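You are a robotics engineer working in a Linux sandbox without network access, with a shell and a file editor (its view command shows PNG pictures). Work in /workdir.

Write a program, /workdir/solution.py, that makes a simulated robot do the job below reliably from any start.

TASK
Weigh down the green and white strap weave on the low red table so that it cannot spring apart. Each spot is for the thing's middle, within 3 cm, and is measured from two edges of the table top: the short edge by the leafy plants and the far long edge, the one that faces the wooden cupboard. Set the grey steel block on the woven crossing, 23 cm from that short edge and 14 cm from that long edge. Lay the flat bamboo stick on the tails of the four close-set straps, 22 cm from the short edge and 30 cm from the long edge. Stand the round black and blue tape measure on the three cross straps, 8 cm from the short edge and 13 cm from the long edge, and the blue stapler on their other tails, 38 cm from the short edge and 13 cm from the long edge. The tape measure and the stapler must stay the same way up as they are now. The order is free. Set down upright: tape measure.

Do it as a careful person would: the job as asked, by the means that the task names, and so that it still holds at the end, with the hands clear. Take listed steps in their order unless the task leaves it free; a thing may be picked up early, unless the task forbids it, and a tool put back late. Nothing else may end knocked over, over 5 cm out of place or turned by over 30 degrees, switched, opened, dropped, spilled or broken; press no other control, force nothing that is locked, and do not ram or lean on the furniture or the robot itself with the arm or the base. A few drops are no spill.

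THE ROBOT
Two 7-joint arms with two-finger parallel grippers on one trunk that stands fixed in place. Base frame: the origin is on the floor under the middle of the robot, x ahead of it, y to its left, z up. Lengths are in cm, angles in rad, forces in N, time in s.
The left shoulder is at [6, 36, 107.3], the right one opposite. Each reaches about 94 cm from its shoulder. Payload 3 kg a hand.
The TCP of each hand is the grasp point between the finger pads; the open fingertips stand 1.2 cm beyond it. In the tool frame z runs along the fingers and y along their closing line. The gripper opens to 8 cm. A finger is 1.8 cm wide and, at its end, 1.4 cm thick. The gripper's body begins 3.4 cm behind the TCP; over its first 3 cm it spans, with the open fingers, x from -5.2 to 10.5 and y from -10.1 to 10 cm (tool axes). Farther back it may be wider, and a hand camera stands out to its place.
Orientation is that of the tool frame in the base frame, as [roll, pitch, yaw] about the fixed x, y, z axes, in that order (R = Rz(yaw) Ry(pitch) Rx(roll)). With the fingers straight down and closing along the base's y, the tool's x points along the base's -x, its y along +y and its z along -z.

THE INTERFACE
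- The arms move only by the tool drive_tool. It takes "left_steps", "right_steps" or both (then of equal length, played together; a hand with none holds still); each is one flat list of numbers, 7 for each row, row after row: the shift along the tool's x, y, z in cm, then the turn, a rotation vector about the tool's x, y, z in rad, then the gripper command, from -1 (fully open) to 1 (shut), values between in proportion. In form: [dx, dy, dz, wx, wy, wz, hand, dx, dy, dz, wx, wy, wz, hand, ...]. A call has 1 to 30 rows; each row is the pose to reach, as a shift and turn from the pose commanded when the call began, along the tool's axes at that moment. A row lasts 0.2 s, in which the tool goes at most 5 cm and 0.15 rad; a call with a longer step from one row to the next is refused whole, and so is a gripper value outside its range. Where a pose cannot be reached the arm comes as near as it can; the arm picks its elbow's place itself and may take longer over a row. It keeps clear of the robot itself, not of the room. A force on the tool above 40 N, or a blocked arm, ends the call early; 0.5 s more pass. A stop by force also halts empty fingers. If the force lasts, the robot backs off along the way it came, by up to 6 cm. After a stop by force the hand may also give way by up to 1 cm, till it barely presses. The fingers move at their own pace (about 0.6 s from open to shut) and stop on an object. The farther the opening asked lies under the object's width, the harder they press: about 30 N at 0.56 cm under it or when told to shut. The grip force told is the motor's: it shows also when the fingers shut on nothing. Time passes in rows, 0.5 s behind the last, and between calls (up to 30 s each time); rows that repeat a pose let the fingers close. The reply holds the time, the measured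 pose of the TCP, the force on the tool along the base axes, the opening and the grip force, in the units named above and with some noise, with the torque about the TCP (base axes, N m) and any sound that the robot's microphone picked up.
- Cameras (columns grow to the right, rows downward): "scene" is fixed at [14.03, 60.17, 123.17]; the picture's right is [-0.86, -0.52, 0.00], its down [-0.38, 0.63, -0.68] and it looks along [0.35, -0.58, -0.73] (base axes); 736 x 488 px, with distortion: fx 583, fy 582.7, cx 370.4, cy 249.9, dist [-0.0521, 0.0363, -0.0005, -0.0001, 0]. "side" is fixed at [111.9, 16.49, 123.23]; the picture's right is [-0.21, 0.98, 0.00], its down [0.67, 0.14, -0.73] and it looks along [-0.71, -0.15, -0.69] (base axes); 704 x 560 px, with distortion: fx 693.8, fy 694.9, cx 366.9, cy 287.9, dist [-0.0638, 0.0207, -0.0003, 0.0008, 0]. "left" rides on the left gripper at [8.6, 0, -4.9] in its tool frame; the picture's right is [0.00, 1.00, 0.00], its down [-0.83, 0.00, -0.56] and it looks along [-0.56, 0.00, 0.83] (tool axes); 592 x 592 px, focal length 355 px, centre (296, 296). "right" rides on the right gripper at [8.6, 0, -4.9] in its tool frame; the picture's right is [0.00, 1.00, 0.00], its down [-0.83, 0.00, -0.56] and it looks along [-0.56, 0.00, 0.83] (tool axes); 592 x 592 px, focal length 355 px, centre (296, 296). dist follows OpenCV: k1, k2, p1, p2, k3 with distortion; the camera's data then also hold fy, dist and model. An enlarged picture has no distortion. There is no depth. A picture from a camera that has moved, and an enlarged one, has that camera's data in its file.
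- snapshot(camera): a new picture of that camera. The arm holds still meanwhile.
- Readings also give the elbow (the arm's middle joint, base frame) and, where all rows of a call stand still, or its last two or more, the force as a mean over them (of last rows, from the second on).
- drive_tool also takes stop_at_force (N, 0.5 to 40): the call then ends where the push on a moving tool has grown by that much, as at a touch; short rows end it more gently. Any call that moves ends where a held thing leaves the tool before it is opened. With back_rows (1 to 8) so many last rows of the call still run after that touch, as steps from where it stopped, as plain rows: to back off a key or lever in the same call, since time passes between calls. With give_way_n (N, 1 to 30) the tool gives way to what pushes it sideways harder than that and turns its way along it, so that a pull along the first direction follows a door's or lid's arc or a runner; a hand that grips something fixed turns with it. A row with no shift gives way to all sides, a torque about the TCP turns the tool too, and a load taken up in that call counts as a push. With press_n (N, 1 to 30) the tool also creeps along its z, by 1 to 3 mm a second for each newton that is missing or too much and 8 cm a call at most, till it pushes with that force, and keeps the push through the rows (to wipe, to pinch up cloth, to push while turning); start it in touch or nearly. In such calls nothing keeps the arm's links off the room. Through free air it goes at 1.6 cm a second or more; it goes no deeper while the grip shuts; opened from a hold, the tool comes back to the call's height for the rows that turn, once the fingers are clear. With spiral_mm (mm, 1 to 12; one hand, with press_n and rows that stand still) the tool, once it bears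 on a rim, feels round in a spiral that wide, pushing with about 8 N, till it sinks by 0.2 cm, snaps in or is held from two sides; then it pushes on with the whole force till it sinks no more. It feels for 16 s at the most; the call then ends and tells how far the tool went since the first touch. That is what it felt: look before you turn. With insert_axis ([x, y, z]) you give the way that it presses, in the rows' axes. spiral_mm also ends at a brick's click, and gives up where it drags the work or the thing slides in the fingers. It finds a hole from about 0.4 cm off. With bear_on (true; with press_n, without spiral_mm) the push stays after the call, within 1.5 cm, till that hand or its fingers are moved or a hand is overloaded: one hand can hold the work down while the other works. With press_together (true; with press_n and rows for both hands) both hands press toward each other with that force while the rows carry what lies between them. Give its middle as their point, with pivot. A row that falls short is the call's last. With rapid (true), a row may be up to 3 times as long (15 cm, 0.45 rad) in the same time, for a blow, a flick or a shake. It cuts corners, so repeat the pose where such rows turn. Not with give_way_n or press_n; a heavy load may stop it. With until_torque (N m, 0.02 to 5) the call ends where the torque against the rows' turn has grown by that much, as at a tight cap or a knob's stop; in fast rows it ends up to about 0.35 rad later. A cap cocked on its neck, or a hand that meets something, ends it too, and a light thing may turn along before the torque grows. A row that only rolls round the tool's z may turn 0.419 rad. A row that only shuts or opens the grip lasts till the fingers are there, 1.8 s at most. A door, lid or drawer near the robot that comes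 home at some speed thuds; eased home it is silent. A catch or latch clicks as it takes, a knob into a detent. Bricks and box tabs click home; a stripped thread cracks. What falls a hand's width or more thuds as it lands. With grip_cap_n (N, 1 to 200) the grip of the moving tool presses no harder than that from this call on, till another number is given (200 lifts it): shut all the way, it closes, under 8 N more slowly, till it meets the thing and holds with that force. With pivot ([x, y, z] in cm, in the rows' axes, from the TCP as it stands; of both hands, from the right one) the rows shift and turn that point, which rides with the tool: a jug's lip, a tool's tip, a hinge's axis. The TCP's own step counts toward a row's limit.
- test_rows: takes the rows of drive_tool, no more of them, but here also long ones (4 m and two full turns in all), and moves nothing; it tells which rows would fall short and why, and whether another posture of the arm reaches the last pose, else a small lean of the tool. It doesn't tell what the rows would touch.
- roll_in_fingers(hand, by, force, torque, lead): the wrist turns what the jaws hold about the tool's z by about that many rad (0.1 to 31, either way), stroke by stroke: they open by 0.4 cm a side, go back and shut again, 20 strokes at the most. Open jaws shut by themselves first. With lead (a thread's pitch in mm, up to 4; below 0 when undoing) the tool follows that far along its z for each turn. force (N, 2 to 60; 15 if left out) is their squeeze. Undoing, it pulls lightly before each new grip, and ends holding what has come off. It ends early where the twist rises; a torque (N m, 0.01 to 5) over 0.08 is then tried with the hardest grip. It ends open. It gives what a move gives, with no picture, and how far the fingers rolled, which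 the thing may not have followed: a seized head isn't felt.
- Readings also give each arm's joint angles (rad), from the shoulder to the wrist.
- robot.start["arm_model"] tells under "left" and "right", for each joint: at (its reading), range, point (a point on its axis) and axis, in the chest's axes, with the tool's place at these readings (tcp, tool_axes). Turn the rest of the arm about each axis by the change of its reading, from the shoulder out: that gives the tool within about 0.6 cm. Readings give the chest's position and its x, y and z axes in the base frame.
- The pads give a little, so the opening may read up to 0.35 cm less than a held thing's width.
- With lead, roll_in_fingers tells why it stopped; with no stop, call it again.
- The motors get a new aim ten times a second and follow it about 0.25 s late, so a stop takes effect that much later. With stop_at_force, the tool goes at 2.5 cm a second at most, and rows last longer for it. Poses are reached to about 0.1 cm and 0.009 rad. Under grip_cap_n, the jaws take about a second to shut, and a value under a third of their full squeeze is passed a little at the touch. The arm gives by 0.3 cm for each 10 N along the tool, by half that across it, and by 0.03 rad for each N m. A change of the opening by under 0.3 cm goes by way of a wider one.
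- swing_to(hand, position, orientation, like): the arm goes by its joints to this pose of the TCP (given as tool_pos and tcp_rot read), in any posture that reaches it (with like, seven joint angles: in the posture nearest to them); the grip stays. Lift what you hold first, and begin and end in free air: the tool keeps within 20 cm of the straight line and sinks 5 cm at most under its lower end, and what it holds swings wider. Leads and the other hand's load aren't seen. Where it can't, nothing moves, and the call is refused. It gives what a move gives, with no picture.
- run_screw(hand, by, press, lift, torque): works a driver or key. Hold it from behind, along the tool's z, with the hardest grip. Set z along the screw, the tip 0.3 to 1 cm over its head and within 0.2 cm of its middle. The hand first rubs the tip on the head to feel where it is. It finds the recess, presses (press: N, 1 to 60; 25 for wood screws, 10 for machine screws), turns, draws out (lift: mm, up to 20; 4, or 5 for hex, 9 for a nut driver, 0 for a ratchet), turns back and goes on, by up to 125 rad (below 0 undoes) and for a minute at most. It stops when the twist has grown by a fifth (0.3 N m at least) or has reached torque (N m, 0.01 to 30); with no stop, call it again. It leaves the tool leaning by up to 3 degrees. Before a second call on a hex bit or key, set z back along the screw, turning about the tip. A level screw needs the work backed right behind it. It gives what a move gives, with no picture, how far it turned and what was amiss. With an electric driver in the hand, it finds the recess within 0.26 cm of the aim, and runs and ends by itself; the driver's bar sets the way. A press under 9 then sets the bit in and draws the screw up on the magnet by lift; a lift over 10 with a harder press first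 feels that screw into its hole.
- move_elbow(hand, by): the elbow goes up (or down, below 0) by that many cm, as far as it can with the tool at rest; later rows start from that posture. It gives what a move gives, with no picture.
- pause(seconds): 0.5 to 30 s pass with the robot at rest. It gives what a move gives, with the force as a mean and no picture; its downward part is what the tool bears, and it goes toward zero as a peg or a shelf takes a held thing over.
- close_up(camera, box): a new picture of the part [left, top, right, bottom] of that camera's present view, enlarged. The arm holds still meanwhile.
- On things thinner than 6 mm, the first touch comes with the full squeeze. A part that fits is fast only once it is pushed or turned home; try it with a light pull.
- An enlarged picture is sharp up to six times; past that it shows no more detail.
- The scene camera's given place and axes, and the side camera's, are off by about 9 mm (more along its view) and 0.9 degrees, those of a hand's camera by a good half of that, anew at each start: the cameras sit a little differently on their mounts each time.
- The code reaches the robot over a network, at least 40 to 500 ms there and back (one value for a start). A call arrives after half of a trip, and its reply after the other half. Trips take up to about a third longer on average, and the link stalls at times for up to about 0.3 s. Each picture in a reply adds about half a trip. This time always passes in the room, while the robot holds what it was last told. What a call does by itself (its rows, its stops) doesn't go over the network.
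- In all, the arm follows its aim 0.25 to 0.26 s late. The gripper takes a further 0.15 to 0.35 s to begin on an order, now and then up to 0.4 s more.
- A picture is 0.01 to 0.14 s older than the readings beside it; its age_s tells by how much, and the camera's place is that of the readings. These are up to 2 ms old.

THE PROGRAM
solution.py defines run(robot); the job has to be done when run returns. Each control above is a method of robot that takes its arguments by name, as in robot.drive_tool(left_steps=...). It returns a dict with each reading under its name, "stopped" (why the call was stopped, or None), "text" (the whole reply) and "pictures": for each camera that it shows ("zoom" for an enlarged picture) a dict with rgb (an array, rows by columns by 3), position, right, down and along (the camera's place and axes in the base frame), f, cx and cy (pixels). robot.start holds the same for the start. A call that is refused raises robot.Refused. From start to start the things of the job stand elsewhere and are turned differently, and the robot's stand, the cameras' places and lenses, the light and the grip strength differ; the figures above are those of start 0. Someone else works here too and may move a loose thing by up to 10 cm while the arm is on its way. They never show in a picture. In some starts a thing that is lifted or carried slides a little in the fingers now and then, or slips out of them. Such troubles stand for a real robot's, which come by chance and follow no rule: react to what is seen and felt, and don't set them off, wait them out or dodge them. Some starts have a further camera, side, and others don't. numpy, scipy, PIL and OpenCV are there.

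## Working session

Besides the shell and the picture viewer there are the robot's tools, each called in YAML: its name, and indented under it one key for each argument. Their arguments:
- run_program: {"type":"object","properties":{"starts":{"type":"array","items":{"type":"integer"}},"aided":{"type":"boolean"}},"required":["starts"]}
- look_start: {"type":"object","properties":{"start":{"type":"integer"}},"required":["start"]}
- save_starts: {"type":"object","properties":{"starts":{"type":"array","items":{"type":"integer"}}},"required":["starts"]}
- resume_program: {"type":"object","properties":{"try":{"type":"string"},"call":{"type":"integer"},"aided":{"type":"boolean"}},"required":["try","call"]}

Start 0 reads:
time_s: 0.0
left_tool_pos: [59.25, 31.65, 76.05]
left_tcp_rot: [3.142, 0.0, -3.142]
left_force: [0.5, 0.1, -0.6]
left_wrist_torque: [0.0, -0.02, 0.0]
left_finger_gap: 8.03
left_grasp_force: 0.0
left_joint angles: [0.11, 0.552, -0.024, 2.236, 0.037, 0.354, 0.056]
left_elbow: [29.43, 33.69, 129.96]
right_tool_pos: [60.0, -16.24, 69.72]
right_tcp_rot: [3.141, 0.0, -3.142]
right_force: [-0.7, 0.2, 0.2]
right_wrist_torque: [-0.01, 0.02, 0.02]
right_finger_gap: 8.02
right_grasp_force: 0.0
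right_joint angles: [0.379, 0.784, -0.023, 2.019, 0.047, 0.34, 0.318]
right_elbow: [32.14, -25.9, 123.97]
chest position: [0.0, -0.0, 107.31]
chest axes: [[1.0, 0.0, 0.0], [0.0, 1.0, 0.0], [0.0, 0.0, 1.0]]
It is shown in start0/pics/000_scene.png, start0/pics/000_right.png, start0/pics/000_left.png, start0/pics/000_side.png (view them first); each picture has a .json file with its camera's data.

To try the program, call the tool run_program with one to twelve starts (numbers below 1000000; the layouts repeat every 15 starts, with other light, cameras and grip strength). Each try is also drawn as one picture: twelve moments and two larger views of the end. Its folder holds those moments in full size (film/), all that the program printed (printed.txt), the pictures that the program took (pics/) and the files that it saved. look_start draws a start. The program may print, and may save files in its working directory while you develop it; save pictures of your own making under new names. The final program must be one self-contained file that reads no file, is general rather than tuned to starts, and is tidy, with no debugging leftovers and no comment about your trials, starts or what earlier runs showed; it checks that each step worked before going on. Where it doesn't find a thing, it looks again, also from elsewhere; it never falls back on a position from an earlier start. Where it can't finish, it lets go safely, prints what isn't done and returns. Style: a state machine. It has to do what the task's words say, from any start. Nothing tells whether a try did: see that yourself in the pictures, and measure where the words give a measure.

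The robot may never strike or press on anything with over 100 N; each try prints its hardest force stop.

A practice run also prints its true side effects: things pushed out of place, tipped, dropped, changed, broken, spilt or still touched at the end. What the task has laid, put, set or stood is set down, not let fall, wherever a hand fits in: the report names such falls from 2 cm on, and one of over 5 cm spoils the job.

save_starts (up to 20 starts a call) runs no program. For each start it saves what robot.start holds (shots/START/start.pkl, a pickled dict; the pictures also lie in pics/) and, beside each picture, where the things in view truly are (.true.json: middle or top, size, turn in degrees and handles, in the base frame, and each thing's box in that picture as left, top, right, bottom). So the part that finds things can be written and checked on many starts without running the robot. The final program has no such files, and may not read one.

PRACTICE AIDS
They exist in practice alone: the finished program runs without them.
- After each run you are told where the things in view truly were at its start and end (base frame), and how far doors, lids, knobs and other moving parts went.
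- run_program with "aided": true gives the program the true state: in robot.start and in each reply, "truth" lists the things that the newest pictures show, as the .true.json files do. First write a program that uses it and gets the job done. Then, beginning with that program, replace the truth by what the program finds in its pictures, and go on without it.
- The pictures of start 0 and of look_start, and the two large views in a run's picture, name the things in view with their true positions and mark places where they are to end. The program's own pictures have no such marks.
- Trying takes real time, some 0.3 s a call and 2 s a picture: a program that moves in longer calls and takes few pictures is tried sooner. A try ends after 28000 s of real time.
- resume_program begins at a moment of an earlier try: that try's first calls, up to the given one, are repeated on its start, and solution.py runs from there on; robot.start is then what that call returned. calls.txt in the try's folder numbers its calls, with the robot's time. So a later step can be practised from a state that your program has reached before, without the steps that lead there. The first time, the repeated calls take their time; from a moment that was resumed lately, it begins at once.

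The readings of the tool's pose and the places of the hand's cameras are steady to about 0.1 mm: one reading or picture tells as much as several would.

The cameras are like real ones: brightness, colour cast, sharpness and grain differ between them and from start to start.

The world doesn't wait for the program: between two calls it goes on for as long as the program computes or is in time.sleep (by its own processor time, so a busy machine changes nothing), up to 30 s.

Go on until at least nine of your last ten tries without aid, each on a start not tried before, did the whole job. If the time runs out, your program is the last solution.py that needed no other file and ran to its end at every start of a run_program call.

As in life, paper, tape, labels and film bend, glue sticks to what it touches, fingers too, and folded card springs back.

```bash
cd /workdir; ls -laR . | head -50; for f in start0/pics/*.json; do echo $f; cat $f; echo; done; nproc; python3 -c "import cv2, numpy, scipy; print(cv2.__version__, numpy.__version__, scipy.__version__)"
```

```text
.:
total 16
drwxr-xr-x  4 agent agent 4096 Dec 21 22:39 .
drwxr-xr-x 22 root  root  4096 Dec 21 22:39 ..
drwxr-xr-x  2 agent agent 4096 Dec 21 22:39 pics
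drwxr-xr-x  3 agent agent 4096 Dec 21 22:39 start0

./pics:
total 8
drwxr-xr-x 2 agent agent 4096 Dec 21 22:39 .
drwxr-xr-x 4 agent agent 4096 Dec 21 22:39 ..

./start0:
total 12
drwxr-xr-x 3 agent agent 4096 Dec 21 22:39 .
drwxr-xr-x 4 agent agent 4096 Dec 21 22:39 ..
drwxr-xr-x 2 agent agent 4096 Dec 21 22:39 pics

./start0/pics:
total 2264
drwxr-xr-x 2 agent agent   4096 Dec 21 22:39 .
drwxr-xr-x 3 agent agent   4096 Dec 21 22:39 ..
-rw-r--r-- 1 agent agent    189 Jan  1  1970 000_left.json
-rw-r--r-- 1 agent agent 560044 Jan  1  1970 000_left.png
-rw-r--r-- 1 agent agent    193 Jan  1  1970 000_right.json
-rw-r--r-- 1 agent agent 531138 Jan  1  1970 000_right.png
-rw-r--r-- 1 agent agent    274 Jan  1  1970 000_scene.json
-rw-r--r-- 1 agent agent 562842 Jan  1  1970 000_scene.png
-rw-r--r-- 1 agent agent    274 Jan  1  1970 000_side.json
-rw-r--r-- 1 agent agent 632370 Jan  1  1970 000_side.png
start0/pics/000_left.json
{"position": [50.68, 31.65, 80.94], "right": [0.0, 1.0, 0.0009], "down": [0.8268, -0.0005, 0.5625], "along": [0.5625, 0.0007, -0.8268], "f": 355.2, "cx": 296.0, "cy": 296.0, "age_s": 0.106}
start0/pics/000_right.json
{"position": [51.37, -16.22, 74.62], "right": [-0.0005, 1.0, 0.0009], "down": [0.8269, -0.0001, 0.5624], "along": [0.5624, 0.001, -0.8269], "f": 355.2, "cx": 296.0, "cy": 296.0, "age_s": 0.113}
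start0/pics/000_scene.json
{"position": [14.03, 60.17, 123.17], "right": [-0.856, -0.517, 0.0], "down": [-0.3781, 0.626, -0.6821], "along": [0.3526, -0.5838, -0.7313], "f": 583.0, "cx": 370.4, "cy": 249.9, "fy": 582.7, "dist": [-0.0521, 0.0363, -0.0005, -0.0001, 0], "model": "radial", "age_s": 0.105}
start0/pics/000_side.json
{"position": [111.9, 16.49, 123.23], "right": [-0.2066, 0.9784, 0.0], "down": [0.6712, 0.1417, -0.7276], "along": [-0.7119, -0.1503, -0.686], "f": 693.8, "cx": 366.9, "cy": 287.9, "fy": 694.9, "dist": [-0.0638, 0.0207, -0.0003, 0.0008, 0], "model": "radial", "age_s": 0.129}
2
4.12.0 2.3.5 1.16.1
```

View /workdir/start0/pics/000_scene.png

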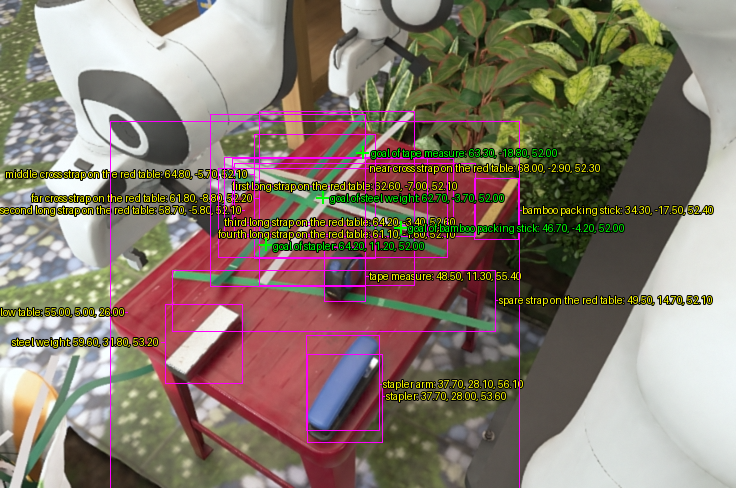

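View /workdir/start0/pics/000_right.png

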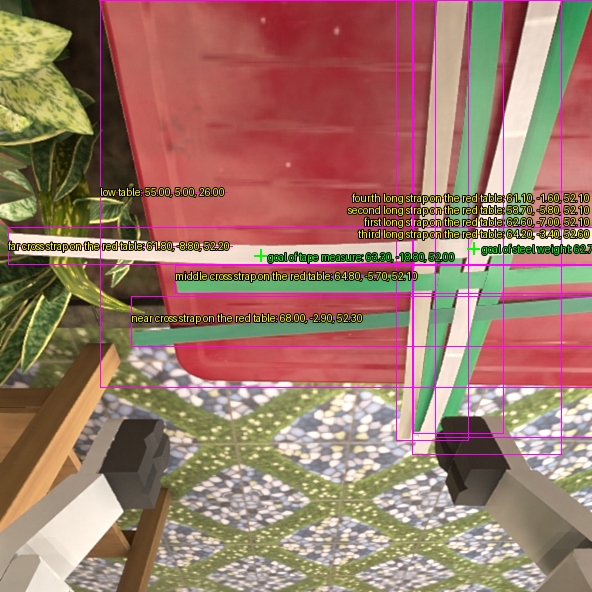

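View /workdir/start0/pics/000_left.png

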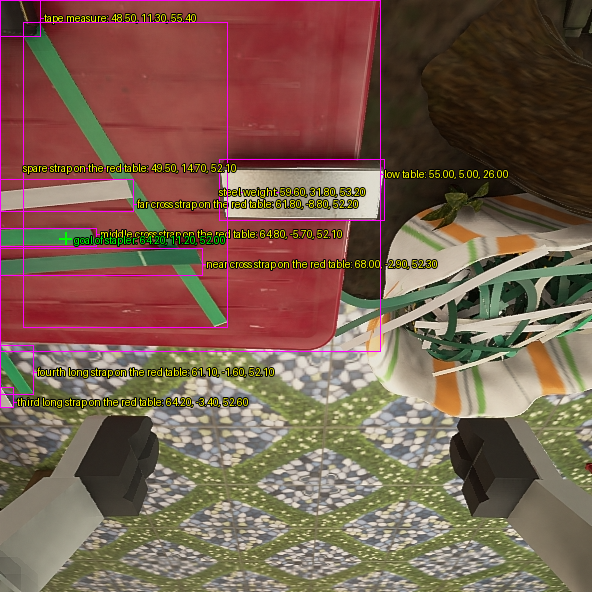

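View /workdir/start0/pics/000_side.png

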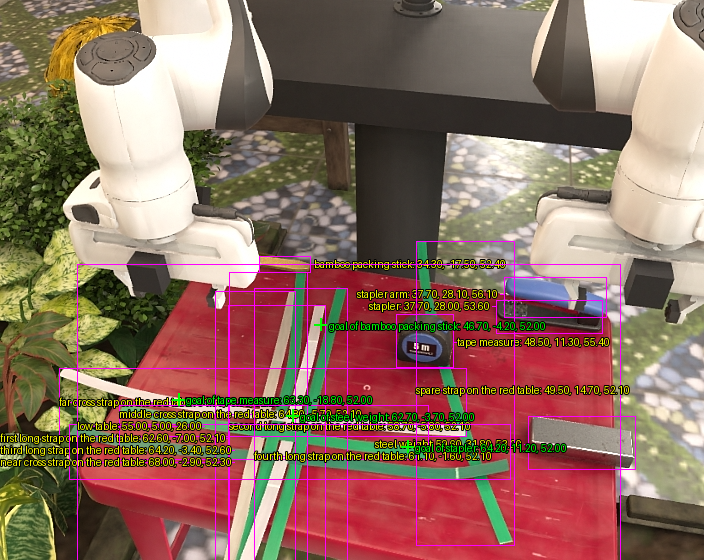

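save_starts:
  starts: [0,1,2,3,4,5,6,7,8,9,10,11,12,13,14,15,16,17,18,19]

```text
shots/0: start.pkl, pics/000_scene.true.json, pics/000_right.true.json, pics/000_left.true.json, pics/000_side.true.json
shots/1: start.pkl, pics/000_scene.true.json, pics/000_right.true.json, pics/000_left.true.json, pics/000_side.true.json
shots/2: start.pkl, pics/000_scene.true.json, pics/000_right.true.json, pics/000_left.true.json, pics/000_side.true.json
shots/3: start.pkl, pics/000_scene.true.json, pics/000_right.true.json, pics/000_left.true.json, pics/000_side.true.json
shots/4: start.pkl, pics/000_scene.true.json, pics/000_right.true.json, pics/000_left.true.json, pics/000_side.true.json
shots/5: start.pkl, pics/000_scene.true.json, pics/000_right.true.json, pics/000_left.true.json, pics/000_side.true.json
shots/6: start.pkl, pics/000_scene.true.json, pics/000_right.true.json, pics/000_left.true.json, pics/000_side.true.json
shots/7: start.pkl, pics/000_scene.true.json, pics/000_right.true.json, pics/000_left.true.json, pics/000_side.true.json
shots/8: start.pkl, pics/000_scene.true.json, pics/000_right.true.json, pics/000_left.true.json, pics/000_side.true.json
shots/9: start.pkl, pics/000_scene.true.json, pics/000_right.true.json, pics/000_left.true.json, pics/000_side.true.json
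shots/10: start.pkl, pics/000_scene.true.json, pics/000_right.true.json, pics/000_left.true.json, pics/000_side.true.json
shots/11: start.pkl, pics/000_scene.true.json, pics/000_right.true.json, pics/000_left.true.json, pics/000_side.true.json
shots/12: start.pkl, pics/000_scene.true.json, pics/000_right.true.json, pics/000_left.true.json, pics/000_side.true.json
shots/13: start.pkl, pics/000_scene.true.json, pics/000_right.true.json, pics/000_left.true.json, pics/000_side.true.json
shots/14: start.pkl, pics/000_scene.true.json, pics/000_right.true.json, pics/000_left.true.json, pics/000_side.true.json
shots/15: start.pkl, pics/000_scene.true.json, pics/000_right.true.json, pics/000_left.true.json, pics/000_side.true.json
shots/16: start.pkl, pics/000_scene.true.json, pics/000_right.true.json, pics/000_left.true.json, pics/000_side.true.json
shots/17: start.pkl, pics/000_scene.true.json, pics/000_right.true.json, pics/000_left.true.json, pics/000_side.true.json
shots/18: start.pkl, pics/000_scene.true.json, pics/000_right.true.json, pics/000_left.true.json, pics/000_side.true.json
shots/19: start.pkl, pics/000_scene.true.json, pics/000_right.true.json, pics/000_left.true.json, pics/000_side.true.json
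```

```bash
cd /workdir; ls -R shots/0 shots/1; cat shots/0/pics/000_scene.true.json; python3 -c "
import pickle
d=pickle.load(open('shots/0/start.pkl','rb'))
for k,v in d.items():
    if k=='pictures':
        for c,p in v.items(): print(c,{a:(b if a!='rgb' else b.shape) for a,b in p.items()})
    else: print(k,repr(v))
"; pip list 2>/dev/null
```

```text
shots/0:
pics
start.pkl

shots/0/pics:
000_left.json
000_left.png
000_left.true.json
000_right.json
000_right.png
000_right.true.json
000_scene.json
000_scene.png
000_scene.true.json
000_side.json
000_side.png
000_side.true.json

shots/1:
pics
start.pkl

shots/1/pics:
000_left.json
000_left.png
000_left.true.json
000_right.json
000_right.png
000_right.true.json
000_scene.json
000_scene.png
000_scene.true.json
000_side.json
000_side.png
000_side.true.json
{"time_s": 0.0, "things": [{"name": "steel weight", "centre": [59.6, 31.8, 53.2], "size": [12.0, 4.0, 2.5], "yaw": 90.0, "tilt": 0, "foot_top_z": [52.0, 54.5], "box": [165, 304, 242, 383]}, {"name": "red table top", "top": [55.0, 5.0, 52.0], "size": [56.0, 38.0], "yaw": 88.0}, {"name": "bamboo packing stick", "centre": [34.3, -17.5, 52.4], "size": [18.0, 2.2, 0.7], "yaw": 90.0, "tilt": 0, "foot_top_z": [52.0, 52.8], "box": [474, 178, 518, 239]}, {"name": "tape measure", "centre": [48.5, 11.3, 55.4], "size": [7.2, 3.2, 6.7], "yaw": 90.0, "tilt": 1, "foot_top_z": [52.0, 58.8], "box": [324, 247, 365, 301]}, {"name": "stapler", "centre": [37.7, 28.0, 53.6], "size": [15.0, 3.8, 3.2], "yaw": 90.0, "tilt": 0, "foot_top_z": [52.0, 55.2], "box": [307, 354, 382, 442]}, {"name": "far cross strap on the red table", "centre": [61.8, -8.8, 52.2], "corners": [[59.2, 18.0, 52.2], [60.7, -35.6, 52.7], [62.1, -35.8, 52.7], [60.7, 18.1, 52.2]], "top_z": 52.7, "box": [259, 111, 414, 285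]}, {"name": "first long strap on the red table", "centre": [62.6, -7.0, 52.1], "corners": [[39.5, -8.8, 52.0], [39.7, -10.3, 52.0], [85.7, -5.3, 51.5], [85.6, -3.8, 51.5]], "top_z": 52.4, "box": [232, 158, 453, 225]}, {"name": "second long strap on the red table", "centre": [58.7, -5.8, 52.1], "corners": [[34.1, -9.1, 52.0], [34.4, -10.6, 52.0], [83.4, -4.1, 52.3], [83.3, -2.6, 52.2]], "top_z": 52.3, "box": [234, 163, 475, 236]}, {"name": "middle cross strap on the red table", "centre": [64.8, -5.7, 52.1], "corners": [[63.4, 13.9, 52.3], [64.4, -25.3, 52.1], [65.9, -25.3, 52.1], [64.8, 13.9, 52.3]], "top_z": 52.3, "box": [254, 134, 375, 258]}, {"name": "third long strap on the red table", "centre": [64.2, -3.4, 52.6], "corners": [[42.2, -4.1, 52.6], [42.4, -5.6, 52.6], [86.2, -3.8, 52.8], [86.2, -2.3, 52.8]], "top_z": 52.8, "box": [224, 157, 427, 236]}, {"name": "fourth long strap on the red table", "centre": [61.1, -1.6, 52.1], "corners": [[37.4, -1.9, 52.1], [37.5, -3.4, 52.1], [84.8, -1.4, 51.9], [84.8, 0.1, 51.9]], "top_z": 52.3, "box": [218, 168, 447, 257]}, {"name": "near cross strap on the red table", "centre": [68.0, -2.9, 52.3], "corners": [[64.2, 23.2, 54.1], [69.1, -29.5, 52.9], [70.6, -29.5, 52.9], [65.7, 23.5, 54.1]], "top_z": 54.1, "box": [210, 114, 365, 286]}, {"name": "stapler arm", "centre": [37.7, 28.1, 56.1], "handles": [[37.7, 24.0, 57.6]], "moves": "turns", "axis": [1.0, 0.0, 0.0], "pivot": [37.7, 33.9, 54.4], "now": -0.0, "shut_open": [0.0, 9.0], "box": [306, 335, 379, 430]}, {"name": "low table", "centre": [55.0, 5.0, 26.0], "size": [63.0, 44.0, 52.0], "yaw": 88.0, "tilt": 0, "foot_top_z": [0.0, 52.0], "box": [110, 121, 519, 503]}, {"name": "spare strap on the red table", "centre": [49.5, 14.7, 52.1], "corners": [[24.5, 8.3, 52.4], [24.7, 6.9, 52.4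], [74.0, 23.2, 52.3], [73.4, 24.6, 52.3]], "top_z": 52.4, "box": [172, 270, 495, 331]}]}stopped None
text 'time_s: 0.0\nleft_tool_pos: [59.25, 31.65, 76.05]\nleft_tcp_rot: [3.142, 0.0, -3.142]\nleft_force: [0.5, 0.1, -0.6]\nleft_wrist_torque: [0.0, -0.02, 0.0]\nleft_finger_gap: 8.03\nleft_grasp_force: 0.0\nleft_joint angles: [0.11, 0.552, -0.024, 2.236, 0.037, 0.354, 0.056]\nleft_elbow: [29.43, 33.69, 129.96]\nright_tool_pos: [60.0, -16.24, 69.72]\nright_tcp_rot: [3.141, 0.0, -3.142]\nright_force: [-0.7, 0.2, 0.2]\nright_wrist_torque: [-0.01, 0.02, 0.02]\nright_finger_gap: 8.02\nright_grasp_force: 0.0\nright_joint angles: [0.379, 0.784, -0.023, 2.019, 0.047, 0.34, 0.318]\nright_elbow: [32.14, -25.9, 123.97]\nchest position: [0.0, -0.0, 107.31]\nchest axes: [[1.0, 0.0, 0.0], [0.0, 1.0, 0.0], [0.0, 0.0, 1.0]]'
time_s 0.0
left_tool_pos [59.25, 31.65, 76.05]
left_tcp_rot [3.142, 0.0, -3.142]
left_force [0.5, 0.1, -0.6]
left_wrist_torque [0.0, -0.02, 0.0]
left_finger_gap 8.03
left_grasp_force 0.0
left_joint angles [0.11, 0.552, -0.024, 2.236, 0.037, 0.354, 0.056]
left_elbow [29.43, 33.69, 129.96]
right_tool_pos [60.0, -16.24, 69.72]
right_tcp_rot [3.141, 0.0, -3.142]
right_force [-0.7, 0.2, 0.2]
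right_wrist_torque [-0.01, 0.02, 0.02]
right_finger_gap 8.02
right_grasp_force 0.0
right_joint angles [0.379, 0.784, -0.023, 2.019, 0.047, 0.34, 0.318]
right_elbow [32.14, -25.9, 123.97]
chest position [0.0, -0.0, 107.31]
chest axes [[1.0, 0.0, 0.0], [0.0, 1.0, 0.0], [0.0, 0.0, 1.0]]
scene {'position': array([ 14.03,  60.17, 123.17]), 'right': array([-0.856, -0.517,  0.   ]), 'down': array([-0.3781,  0.626 , -0.6821]), 'along': array([ 0.3526, -0.5838, -0.7313]), 'f': 583.0, 'cx': 370.4, 'cy': 249.9, 'fy': 582.7, 'dist': array([-0.0521,  0.0363, -0.0005, -0.0001,  0.    ]), 'model': 'radial', 'age_s': 0.105, 'rgb': (488, 736, 3)}
right {'position': array([ 51.37, -16.22,  74.62]), 'right': array([-5.e-04,  1.e+00,  9.e-04]), 'down': array([ 8.269e-01, -1.000e-04,  5.624e-01]), 'along': array([ 0.5624,  0.001 , -0.8269]), 'f': 355.2, 'cx': 296.0, 'cy': 296.0, 'age_s': 0.113, 'rgb': (592, 592, 3)}
left {'position': array([50.68, 31.65, 80.94]), 'right': array([0.e+00, 1.e+00, 9.e-04]), 'down': array([ 8.268e-01, -5.000e-04,  5.625e-01]), 'along': array([ 5.625e-01,  7.000e-04, -8.268e-01]), 'f': 355.2, 'cx': 296.0, 'cy': 296.0, 'age_s': 0.106, 'rgb': (592, 592, 3)}
side {'position': array([111.9 ,  16.49, 123.23]), 'right': array([-0.2066,  0.9784,  0.    ]), 'down': array([ 0.6712,  0.1417, -0.7276]), 'along': array([-0.7119, -0.1503, -0.686 ]), 'f': 693.8, 'cx': 366.9, 'cy': 287.9, 'fy': 694.9, 'dist': array([-0.0638,  0.0207, -0.0003,  0.0008,  0.    ]), 'model': 'radial', 'age_s': 0.129, 'rgb': (560, 704, 3)}
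arm_model {'left': {'at': [0.11048, 0.5517, -0.02426, 2.23594, 0.03665, 0.35413, 0.05533], 'range': [[-2.86234, 2.86234], [-1.72788, 1.72788], [-2.86234, 2.86234], [0.10472, 3.03687], [-2.86234, 2.86234], [-0.57596, 3.12414], [-3.64774, 2.07694]], 'point': [[6.0, 36.0, 0.0], [6.0, 36.0, 0.0], [22.46, 34.17, 26.91], [29.46, 33.6, 22.59], [50.47, 32.13, -10.56], [50.47, 32.13, -10.56], [59.26, 31.65, -21.26]], 'axis': [[0.0, 0.0, -1.0], [0.1102, 0.9939, 0.0], [-0.5209, 0.0578, -0.8517], [0.0896, 0.9959, 0.0127], [-0.3464, 0.0192, 0.9379], [0.0553, 0.9985, 0.0], [-0.0003, 0.0, 1.0]], 'slides': [False, False, False, False, False, False, False], 'tcp': [59.26, 31.65, -31.26], 'tool_axes': [[-1.0, 0.0001, -0.0003], [0.0001, 1.0, 0.0], [0.0003, 0.0, -1.0]]}, 'right': {'at': [0.37804, 0.7833, -0.02234, 2.019, 0.04747, 0.33982, 0.31748], 'range': [[-2.86234, 2.86234], [-1.72788, 1.72788], [-2.86234, 2.86234], [0.10472, 3.03687], [-2.86234, 2.86234], [-0.57596, 3.12414], [-3.64774, 2.07694]], 'point': [[6.0, -36.0, 0.0], [6.0, -36.0, 0.0], [26.72, -27.77, 22.39], [32.22, -25.79, 16.57], [51.64, -19.0, -16.89], [51.64, -19.0, -16.89], [60.0, -16.25, -27.59]], 'axis': [[0.0, 0.0, 1.0], [-0.369, 0.9294, 0.0], [0.6558, 0.2604, 0.7086], [-0.3542, 0.935, -0.0158], [0.3166, 0.104, -0.9428], [-0.3121, 0.9501, 0.0], [0.0, 0.0, -1.0]], 'slides': [False, False, False, False, False, False, False], 'tcp': [60.0, -16.25, -37.59], 'tool_axes': [[-1.0, 0.0, 0.0], [0.0, 1.0, 0.0], [0.0, 0.0, -1.0]]}}
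```

```bash
cd /workdir; cat > tab.py <<'E'
import json,glob,pickle,sys
for s in range(20):
    d=pickle.load(open(f'shots/{s}/start.pkl','rb'))
    th={}
    for f in glob.glob(f'shots/{s}/pics/*.true.json'):
        for t in json.load(open(f))['things']: th[t['name']]=t
    print('==',s,list(d['pictures']),'L',d['left_tool_pos'],d['left_tcp_rot'],'R',d['right_tool_pos'],d['right_tcp_rot'],'chest',d['chest position'],d['chest axes'][0], 'scene',d['pictures']['scene']['position'])
    for n,t in th.items():
        if 'strap' in n or 'arm' in n: continue
        print('   ',n,t.get('centre',t.get('top')),t.get('size'),t.get('yaw'),t.get('tilt'))
E
python3 tab.py
```

```text
== 0 ['scene', 'right', 'left', 'side'] L [59.25, 31.65, 76.05] [3.142, 0.0, -3.142] R [60.0, -16.24, 69.72] [3.141, 0.0, -3.142] chest [0.0, -0.0, 107.31] [1.0, 0.0, 0.0] scene [ 14.03  60.17 123.17]
    steel weight [59.6, 31.8, 53.2] [12.0, 4.0, 2.5] 90.0 0
    red table top [55.0, 5.0, 52.0] [56.0, 38.0] 88.0 None
    bamboo packing stick [34.3, -17.5, 52.4] [18.0, 2.2, 0.7] 90.0 0
    tape measure [48.5, 11.3, 55.4] [7.2, 3.2, 6.7] 90.0 1
    stapler [37.7, 28.0, 53.6] [15.0, 3.8, 3.2] 90.0 0
    low table [55.0, 5.0, 26.0] [63.0, 44.0, 52.0] 88.0 0
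== 1 ['scene', 'right', 'left', 'side'] L [60.79, 16.78, 75.16] [3.141, 0.0, -3.141] R [58.99, -32.9, 73.84] [3.142, 0.0, 3.141] chest [0.0, 0.01, 107.28] [1.0, 0.0004, 0.0] scene [113.69 -11.61 119.48]
    steel weight [47.9, 8.2, 53.3] [12.0, 4.0, 2.5] 90.0 0
    red table top [55.0, -5.0, 52.0] [56.0, 38.0] 88.0 None
    bamboo packing stick [44.0, -28.0, 52.4] [18.0, 2.2, 0.7] 90.0 0
    tape measure [53.1, 3.6, 55.4] [7.2, 3.2, 6.7] 90.0 1
    stapler [38.8, 15.8, 53.6] [15.0, 3.8, 3.2] 90.0 0
    low table [55.0, -5.0, 26.0] [63.0, 44.0, 52.0] 88.0 0
== 2 ['scene', 'right', 'left', 'side'] L [62.97, 23.47, 74.68] [3.141, 0.0, 3.142] R [60.31, -30.54, 74.35] [3.141, 0.0, 3.141] chest [-0.0, 0.01, 107.28] [1.0, 0.0004, 0.0] scene [126.21   8.54 107.97]
    steel weight [57.8, 11.0, 53.3] [12.0, 4.0, 2.5] 90.0 1
    red table top [60.0, 0.0, 52.0] [56.0, 38.0] 88.0 None
    bamboo packing stick [40.2, -22.0, 52.4] [18.0, 2.2, 0.7] 90.0 0
    tape measure [45.7, 3.7, 55.4] [7.2, 3.2, 6.7] 90.0 1
    stapler [52.3, 11.5, 53.7] [15.0, 3.8, 3.2] 90.0 0
    low table [60.0, 0.0, 26.0] [63.0, 44.0, 52.0] 88.0 0
== 3 ['scene', 'right', 'left', 'side'] L [59.86, 33.9, 73.73] [3.141, 0.0, 3.141] R [57.61, -27.37, 70.45] [-3.141, 0.0, 3.142] chest [-0.01, -0.01, 107.28] [1.0, 0.0004, 0.0] scene [128.62 -26.23 149.25]
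    steel weight [49.8, 25.6, 53.2] [12.0, 4.0, 2.5] 90.0 0
    red table top [50.0, 0.0, 52.0] [56.0, 38.0] 88.0 None
    bamboo packing stick [31.1, -9.0, 52.4] [18.0, 2.2, 0.7] 90.0 0
    tape measure [47.1, 13.0, 55.4] [7.2, 3.2, 6.7] 90.0 1
    stapler [35.3, 17.9, 53.6] [15.0, 3.8, 3.2] 90.0 0
    low table [50.0, 0.0, 26.0] [63.0, 44.0, 52.0] 88.0 0
== 4 ['scene', 'right', 'left', 'side'] L [66.92, 15.1, 77.26] [3.141, 0.0, 3.141] R [45.03, -26.89, 78.13] [3.142, 0.0, 3.142] chest [-0.02, -0.01, 107.29] [1.0, 0.0004, 0.0] scene [119.64 -18.54 113.47]
    steel weight [54.7, 21.5, 53.2] [12.0, 4.0, 2.5] 90.0 0
    red table top [55.0, -5.0, 52.0] [56.0, 38.0] 88.0 None
    bamboo packing stick [35.6, -12.8, 52.4] [18.0, 2.2, 0.7] 90.0 0
    tape measure [46.9, 3.7, 55.4] [7.2, 3.2, 6.7] 90.0 1
    stapler [56.3, 6.3, 53.7] [15.0, 3.8, 3.2] 90.0 1
    low table [55.0, -5.0, 26.0] [63.0, 44.0, 52.0] 88.0 0
== 5 ['scene', 'right', 'left', 'side'] L [63.47, 14.18, 73.59] [-3.142, 0.0, 3.141] R [54.43, -23.45, 77.36] [-3.141, 0.0, -3.142] chest [-0.01, -0.01, 107.29] [1.0, 0.0004, 0.0] scene [112.25 -18.21 123.59]
    steel weight [49.6, 14.0, 53.2] [12.0, 4.0, 2.5] 90.0 0
    red table top [55.0, -5.0, 52.0] [56.0, 38.0] 88.0 None
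    bamboo packing stick [36.8, -22.6, 52.4] [18.0, 2.2, 0.7] 91.0 1
    tape measure [53.4, 1.2, 55.4] [7.2, 3.2, 6.7] 90.0 2
    stapler [44.3, 20.9, 53.6] [15.0, 3.8, 3.2] 90.0 0
    low table [55.0, -5.0, 26.0] [63.0, 44.0, 52.0] 88.0 0
== 6 ['scene', 'right', 'left', 'side'] L [63.16, 17.96, 69.35] [-3.141, 0.0, 3.142] R [51.91, -23.2, 73.58] [-3.141, 0.0, 3.141] chest [0.0, 0.0, 107.3] [1.0, 0.0004, 0.0] scene [106.39  16.41 125.24]
    steel weight [57.1, 15.8, 53.3] [12.0, 4.0, 2.5] 90.0 0
    red table top [55.0, 0.0, 52.0] [56.0, 38.0] 88.0 None
    bamboo packing stick [56.3, -22.4, 52.3] [18.0, 2.2, 0.7] 90.0 0
    tape measure [45.8, -0.3, 55.3] [7.2, 3.2, 6.7] 90.0 1
    stapler [50.6, 14.0, 53.6] [15.0, 3.8, 3.2] 90.0 0
    low table [55.0, 0.0, 26.0] [63.0, 44.0, 52.0] 88.0 0
== 7 ['scene', 'right', 'left', 'side'] L [62.18, 25.78, 72.31] [3.142, 0.0, 3.141] R [51.17, -23.12, 79.43] [-3.142, 0.0, -3.142] chest [0.02, -0.0, 107.29] [1.0, 0.0, 0.0] scene [110.17 -14.14 111.16]
    steel weight [48.3, 25.8, 53.2] [12.0, 4.0, 2.5] 90.0 0
    red table top [45.0, 0.0, 52.0] [56.0, 38.0] 88.0 None
    bamboo packing stick [45.5, -21.5, 52.4] [18.0, 2.2, 0.7] 91.0 0
    tape measure [31.6, 3.1, 55.4] [7.2, 3.2, 6.7] 90.0 1
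    stapler [39.7, 15.6, 53.6] [15.0, 3.8, 3.2] 90.0 0
    low table [45.0, 0.0, 26.0] [63.0, 44.0, 52.0] 88.0 0
== 8 ['scene', 'right', 'left', 'side'] L [60.1, 15.99, 75.68] [3.142, 0.0, 3.141] R [49.7, -25.93, 77.73] [-3.142, 0.0, -3.141] chest [0.0, -0.0, 107.3] [1.0, 0.0004, 0.0] scene [110.16  32.45 115.09]
    steel weight [38.3, 22.8, 53.2] [12.0, 4.0, 2.5] 90.0 0
    red table top [55.0, -5.0, 52.0] [56.0, 38.0] 88.0 None
    bamboo packing stick [44.8, -26.2, 52.4] [18.0, 2.2, 0.7] 90.0 1
    tape measure [48.0, 3.6, 55.4] [7.2, 3.2, 6.7] 90.0 1
    stapler [43.0, 6.6, 53.6] [15.0, 3.8, 3.2] 90.0 0
    low table [55.0, -5.0, 26.0] [63.0, 44.0, 52.0] 88.0 0
== 9 ['scene', 'right', 'left', 'side'] L [64.75, 17.3, 78.76] [-3.142, 0.0, -3.141] R [60.53, -34.04, 72.94] [-3.141, 0.0, 3.141] chest [0.01, -0.0, 107.29] [1.0, 0.0004, 0.0] scene [108.88 -43.93 112.03]
    steel weight [60.1, 20.0, 53.2] [12.0, 4.0, 2.5] 90.0 0
    red table top [55.0, -5.0, 52.0] [56.0, 38.0] 88.0 None
    bamboo packing stick [36.8, -29.2, 52.3] [18.0, 2.2, 0.7] 90.0 0
    tape measure [45.7, 0.9, 55.4] [7.2, 3.2, 6.7] 90.0 1
    stapler [37.4, -1.3, 53.7] [15.0, 3.8, 3.2] 90.0 1
    low table [55.0, -5.0, 26.0] [63.0, 44.0, 52.0] 88.0 0
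== 10 ['scene', 'right', 'left', 'side'] L [61.38, 27.35, 76.5] [-3.142, 0.0, 3.142] R [56.93, -15.2, 78.96] [-3.141, 0.0, -3.142] chest [-0.01, -0.01, 107.28] [1.0, 0.0004, 0.0] scene [ 23.31  58.47 130.66]
    steel weight [69.2, 29.1, 53.3] [12.0, 4.0, 2.5] 90.0 0
    red table top [50.0, 5.0, 52.0] [56.0, 38.0] 88.0 None
    bamboo packing stick [35.1, -12.8, 52.5] [18.0, 2.2, 0.7] 90.0 1
    tape measure [41.3, 5.2, 55.3] [7.2, 3.2, 6.7] 90.0 1
    stapler [34.1, 10.1, 53.7] [15.0, 3.8, 3.2] 90.0 0
    low table [50.0, 5.0, 26.0] [63.0, 44.0, 52.0] 88.0 0
== 11 ['scene', 'right', 'left', 'side'] L [60.63, 28.95, 79.69] [3.141, 0.0, 3.141] R [55.82, -22.03, 75.27] [3.142, 0.0, -3.142] chest [-0.0, 0.0, 107.3] [1.0, 0.0004, 0.0] scene [  9.57  89.78 147.54]
    steel weight [35.8, 24.1, 53.2] [12.0, 4.0, 2.5] 90.0 0
    red table top [55.0, 0.0, 52.0] [56.0, 38.0] 88.0 None
    bamboo packing stick [36.8, -18.1, 52.4] [18.0, 2.2, 0.7] 90.0 1
    tape measure [50.1, 1.7, 55.3] [7.2, 3.2, 6.7] 90.0 1
    stapler [42.0, 23.0, 53.6] [15.0, 3.8, 3.2] 90.0 0
    low table [55.0, 0.0, 26.0] [63.0, 44.0, 52.0] 88.0 0
== 12 ['scene', 'right', 'left', 'side'] L [64.1, 10.06, 71.96] [3.141, 0.0, -3.141] R [45.17, -28.06, 77.33] [-3.142, 0.0, -3.142] chest [0.01, 0.01, 107.3] [1.0, 0.0004, 0.0] scene [ 99.91 -45.29 115.51]
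    steel weight [68.4, 2.2, 53.2] [12.0, 4.0, 2.5] 90.0 0
    red table top [50.0, -5.0, 52.0] [56.0, 38.0] 88.0 None
    bamboo packing stick [30.2, -28.7, 52.4] [18.0, 2.2, 0.7] 90.0 0
    tape measure [46.6, 11.0, 55.3] [7.2, 3.2, 6.7] 90.0 1
    stapler [31.5, 10.3, 53.6] [15.0, 3.8, 3.2] 90.0 0
    low table [50.0, -5.0, 26.0] [63.0, 44.0, 52.0] 88.0 0
== 13 ['scene', 'right', 'left', 'side'] L [54.91, 32.86, 79.04] [3.141, 0.0, 3.141] R [59.33, -14.27, 74.01] [-3.142, 0.0, -3.142] chest [-0.02, -0.0, 107.29] [1.0, 0.0004, 0.0] scene [114.8  -10.41 116.43]
    steel weight [53.1, 25.6, 53.2] [12.0, 4.0, 2.5] 90.0 0
    red table top [55.0, 5.0, 52.0] [56.0, 38.0] 88.0 None
    bamboo packing stick [44.9, -19.2, 52.3] [18.0, 2.2, 0.7] 90.0 0
    tape measure [51.5, 9.4, 55.3] [7.2, 3.2, 6.7] 90.0 1
    stapler [41.8, 27.2, 53.6] [15.0, 3.8, 3.2] 90.0 0
    low table [55.0, 5.0, 26.0] [63.0, 44.0, 52.0] 88.0 0
== 14 ['scene', 'right', 'left', 'side'] L [65.93, 18.67, 76.95] [3.141, 0.0, 3.141] R [60.91, -23.52, 71.61] [3.141, 0.0, -3.141] chest [-0.0, 0.01, 107.33] [1.0, 0.0004, 0.0] scene [ 96.67 -16.45 130.87]
    steel weight [68.4, 5.4, 53.2] [12.0, 4.0, 2.5] 90.0 0
    red table top [50.0, 0.0, 52.0] [56.0, 38.0] 88.0 None
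    bamboo packing stick [32.7, -20.6, 52.4] [18.0, 2.2, 0.7] 90.0 1
    tape measure [48.5, 13.5, 55.4] [7.2, 3.2, 6.7] 90.0 1
    stapler [34.6, 15.4, 53.6] [15.0, 3.8, 3.2] 90.0 0
    low table [50.0, 0.0, 26.0] [63.0, 44.0, 52.0] 88.0 0
== 15 ['scene', 'right', 'left', 'side'] L [62.58, 30.2, 79.11] [-3.141, 0.0, 3.142] R [66.91, -17.23, 78.81] [-3.141, 0.0, -3.141] chest [0.01, 0.0, 107.29] [1.0, 0.0, 0.0] scene [ 17.4   72.84 109.93]
    steel weight [59.6, 31.8, 53.2] [12.0, 4.0, 2.5] 90.0 0
    red table top [55.0, 5.0, 52.0] [56.0, 38.0] 88.0 None
    bamboo packing stick [34.3, -17.5, 52.4] [18.0, 2.2, 0.7] 90.0 0
    tape measure [48.5, 11.3, 55.4] [7.2, 3.2, 6.7] 90.0 1
    stapler [37.7, 28.0, 53.6] [15.0, 3.8, 3.2] 90.0 0
    low table [55.0, 5.0, 26.0] [63.0, 44.0, 52.0] 88.0 0
== 16 ['scene', 'right', 'left', 'side'] L [62.77, 23.95, 72.22] [3.142, 0.0, 3.142] R [47.27, -23.32, 70.61] [-3.142, 0.0, -3.14] chest [-0.01, 0.01, 107.29] [1.0, 0.0004, 0.0] scene [ 1.0582e+02 -5.0000e-02  1.2794e+02]
    steel weight [47.9, 8.2, 53.3] [12.0, 4.0, 2.5] 90.0 0
    red table top [55.0, -5.0, 52.0] [56.0, 38.0] 88.0 None
    bamboo packing stick [44.0, -28.0, 52.4] [18.0, 2.2, 0.7] 90.0 0
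    tape measure [53.1, 3.6, 55.4] [7.2, 3.2, 6.7] 90.0 1
    stapler [38.8, 15.8, 53.6] [15.0, 3.8, 3.2] 90.0 0
    low table [55.0, -5.0, 26.0] [63.0, 44.0, 52.0] 88.0 0
== 17 ['scene', 'right', 'left', 'side'] L [60.99, 28.16, 78.23] [-3.142, 0.0, -3.141] R [52.01, -29.21, 74.38] [3.141, 0.0, -3.141] chest [-0.0, -0.01, 107.3] [1.0, 0.0004, 0.0] scene [104.05  -2.88 134.22]
    steel weight [57.8, 11.0, 53.3] [12.0, 4.0, 2.5] 90.0 1
    red table top [60.0, 0.0, 52.0] [56.0, 38.0] 88.0 None
    bamboo packing stick [40.2, -22.0, 52.4] [18.0, 2.2, 0.7] 90.0 0
    tape measure [45.7, 3.7, 55.4] [7.2, 3.2, 6.7] 90.0 1
    stapler [52.3, 11.5, 53.7] [15.0, 3.8, 3.2] 90.0 0
    low table [60.0, 0.0, 26.0] [63.0, 44.0, 52.0] 88.0 0
== 18 ['scene', 'right', 'left', 'side'] L [59.3, 31.51, 79.77] [-3.14, 0.0, -3.141] R [57.49, -24.48, 78.22] [3.141, 0.0, -3.141] chest [0.01, -0.0, 107.31] [1.0, 0.0004, 0.0] scene [121.27 -17.07 157.83]
    steel weight [49.8, 25.6, 53.2] [12.0, 4.0, 2.5] 90.0 0
    red table top [50.0, 0.0, 52.0] [56.0, 38.0] 88.0 None
    bamboo packing stick [31.1, -9.0, 52.4] [18.0, 2.2, 0.7] 90.0 0
    tape measure [47.1, 13.0, 55.4] [7.2, 3.2, 6.7] 90.0 1
    stapler [35.3, 17.9, 53.6] [15.0, 3.8, 3.2] 90.0 0
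    low table [50.0, 0.0, 26.0] [63.0, 44.0, 52.0] 88.0 0
== 19 ['scene', 'right', 'left', 'side'] L [62.0, 25.84, 70.69] [-3.141, 0.0, -3.14] R [52.6, -25.96, 70.14] [3.141, 0.0, 3.142] chest [-0.0, -0.01, 107.3] [1.0, 0.0004, 0.0] scene [119.88  16.91 111.38]
    steel weight [54.7, 21.5, 53.2] [12.0, 4.0, 2.5] 90.0 0
    red table top [55.0, -5.0, 52.0] [56.0, 38.0] 88.0 None
    bamboo packing stick [35.6, -12.8, 52.4] [18.0, 2.2, 0.7] 90.0 0
    tape measure [46.9, 3.7, 55.4] [7.2, 3.2, 6.7] 90.0 1
    stapler [56.3, 6.3, 53.7] [15.0, 3.8, 3.2] 90.0 1
    low table [55.0, -5.0, 26.0] [63.0, 44.0, 52.0] 88.0 0
```

```bash
cd /workdir; mkdir -p my; python3 -c "
import cv2,numpy as np
for k,rng in enumerate([range(0,9),range(9,18)]):
    ims=[cv2.resize(cv2.imread(f'shots/{s}/pics/000_scene.png'),(644,427)) for s in rng]
    for i,s in zip(ims,rng): cv2.putText(i,str(s),(5,30),0,1,(0,255,255),2)
    cv2.imwrite(f'my/scene{k}.png',np.vstack([np.hstack(ims[i:i+3]) for i in (0,3,6)]))
"
```

```text
(no output)
```

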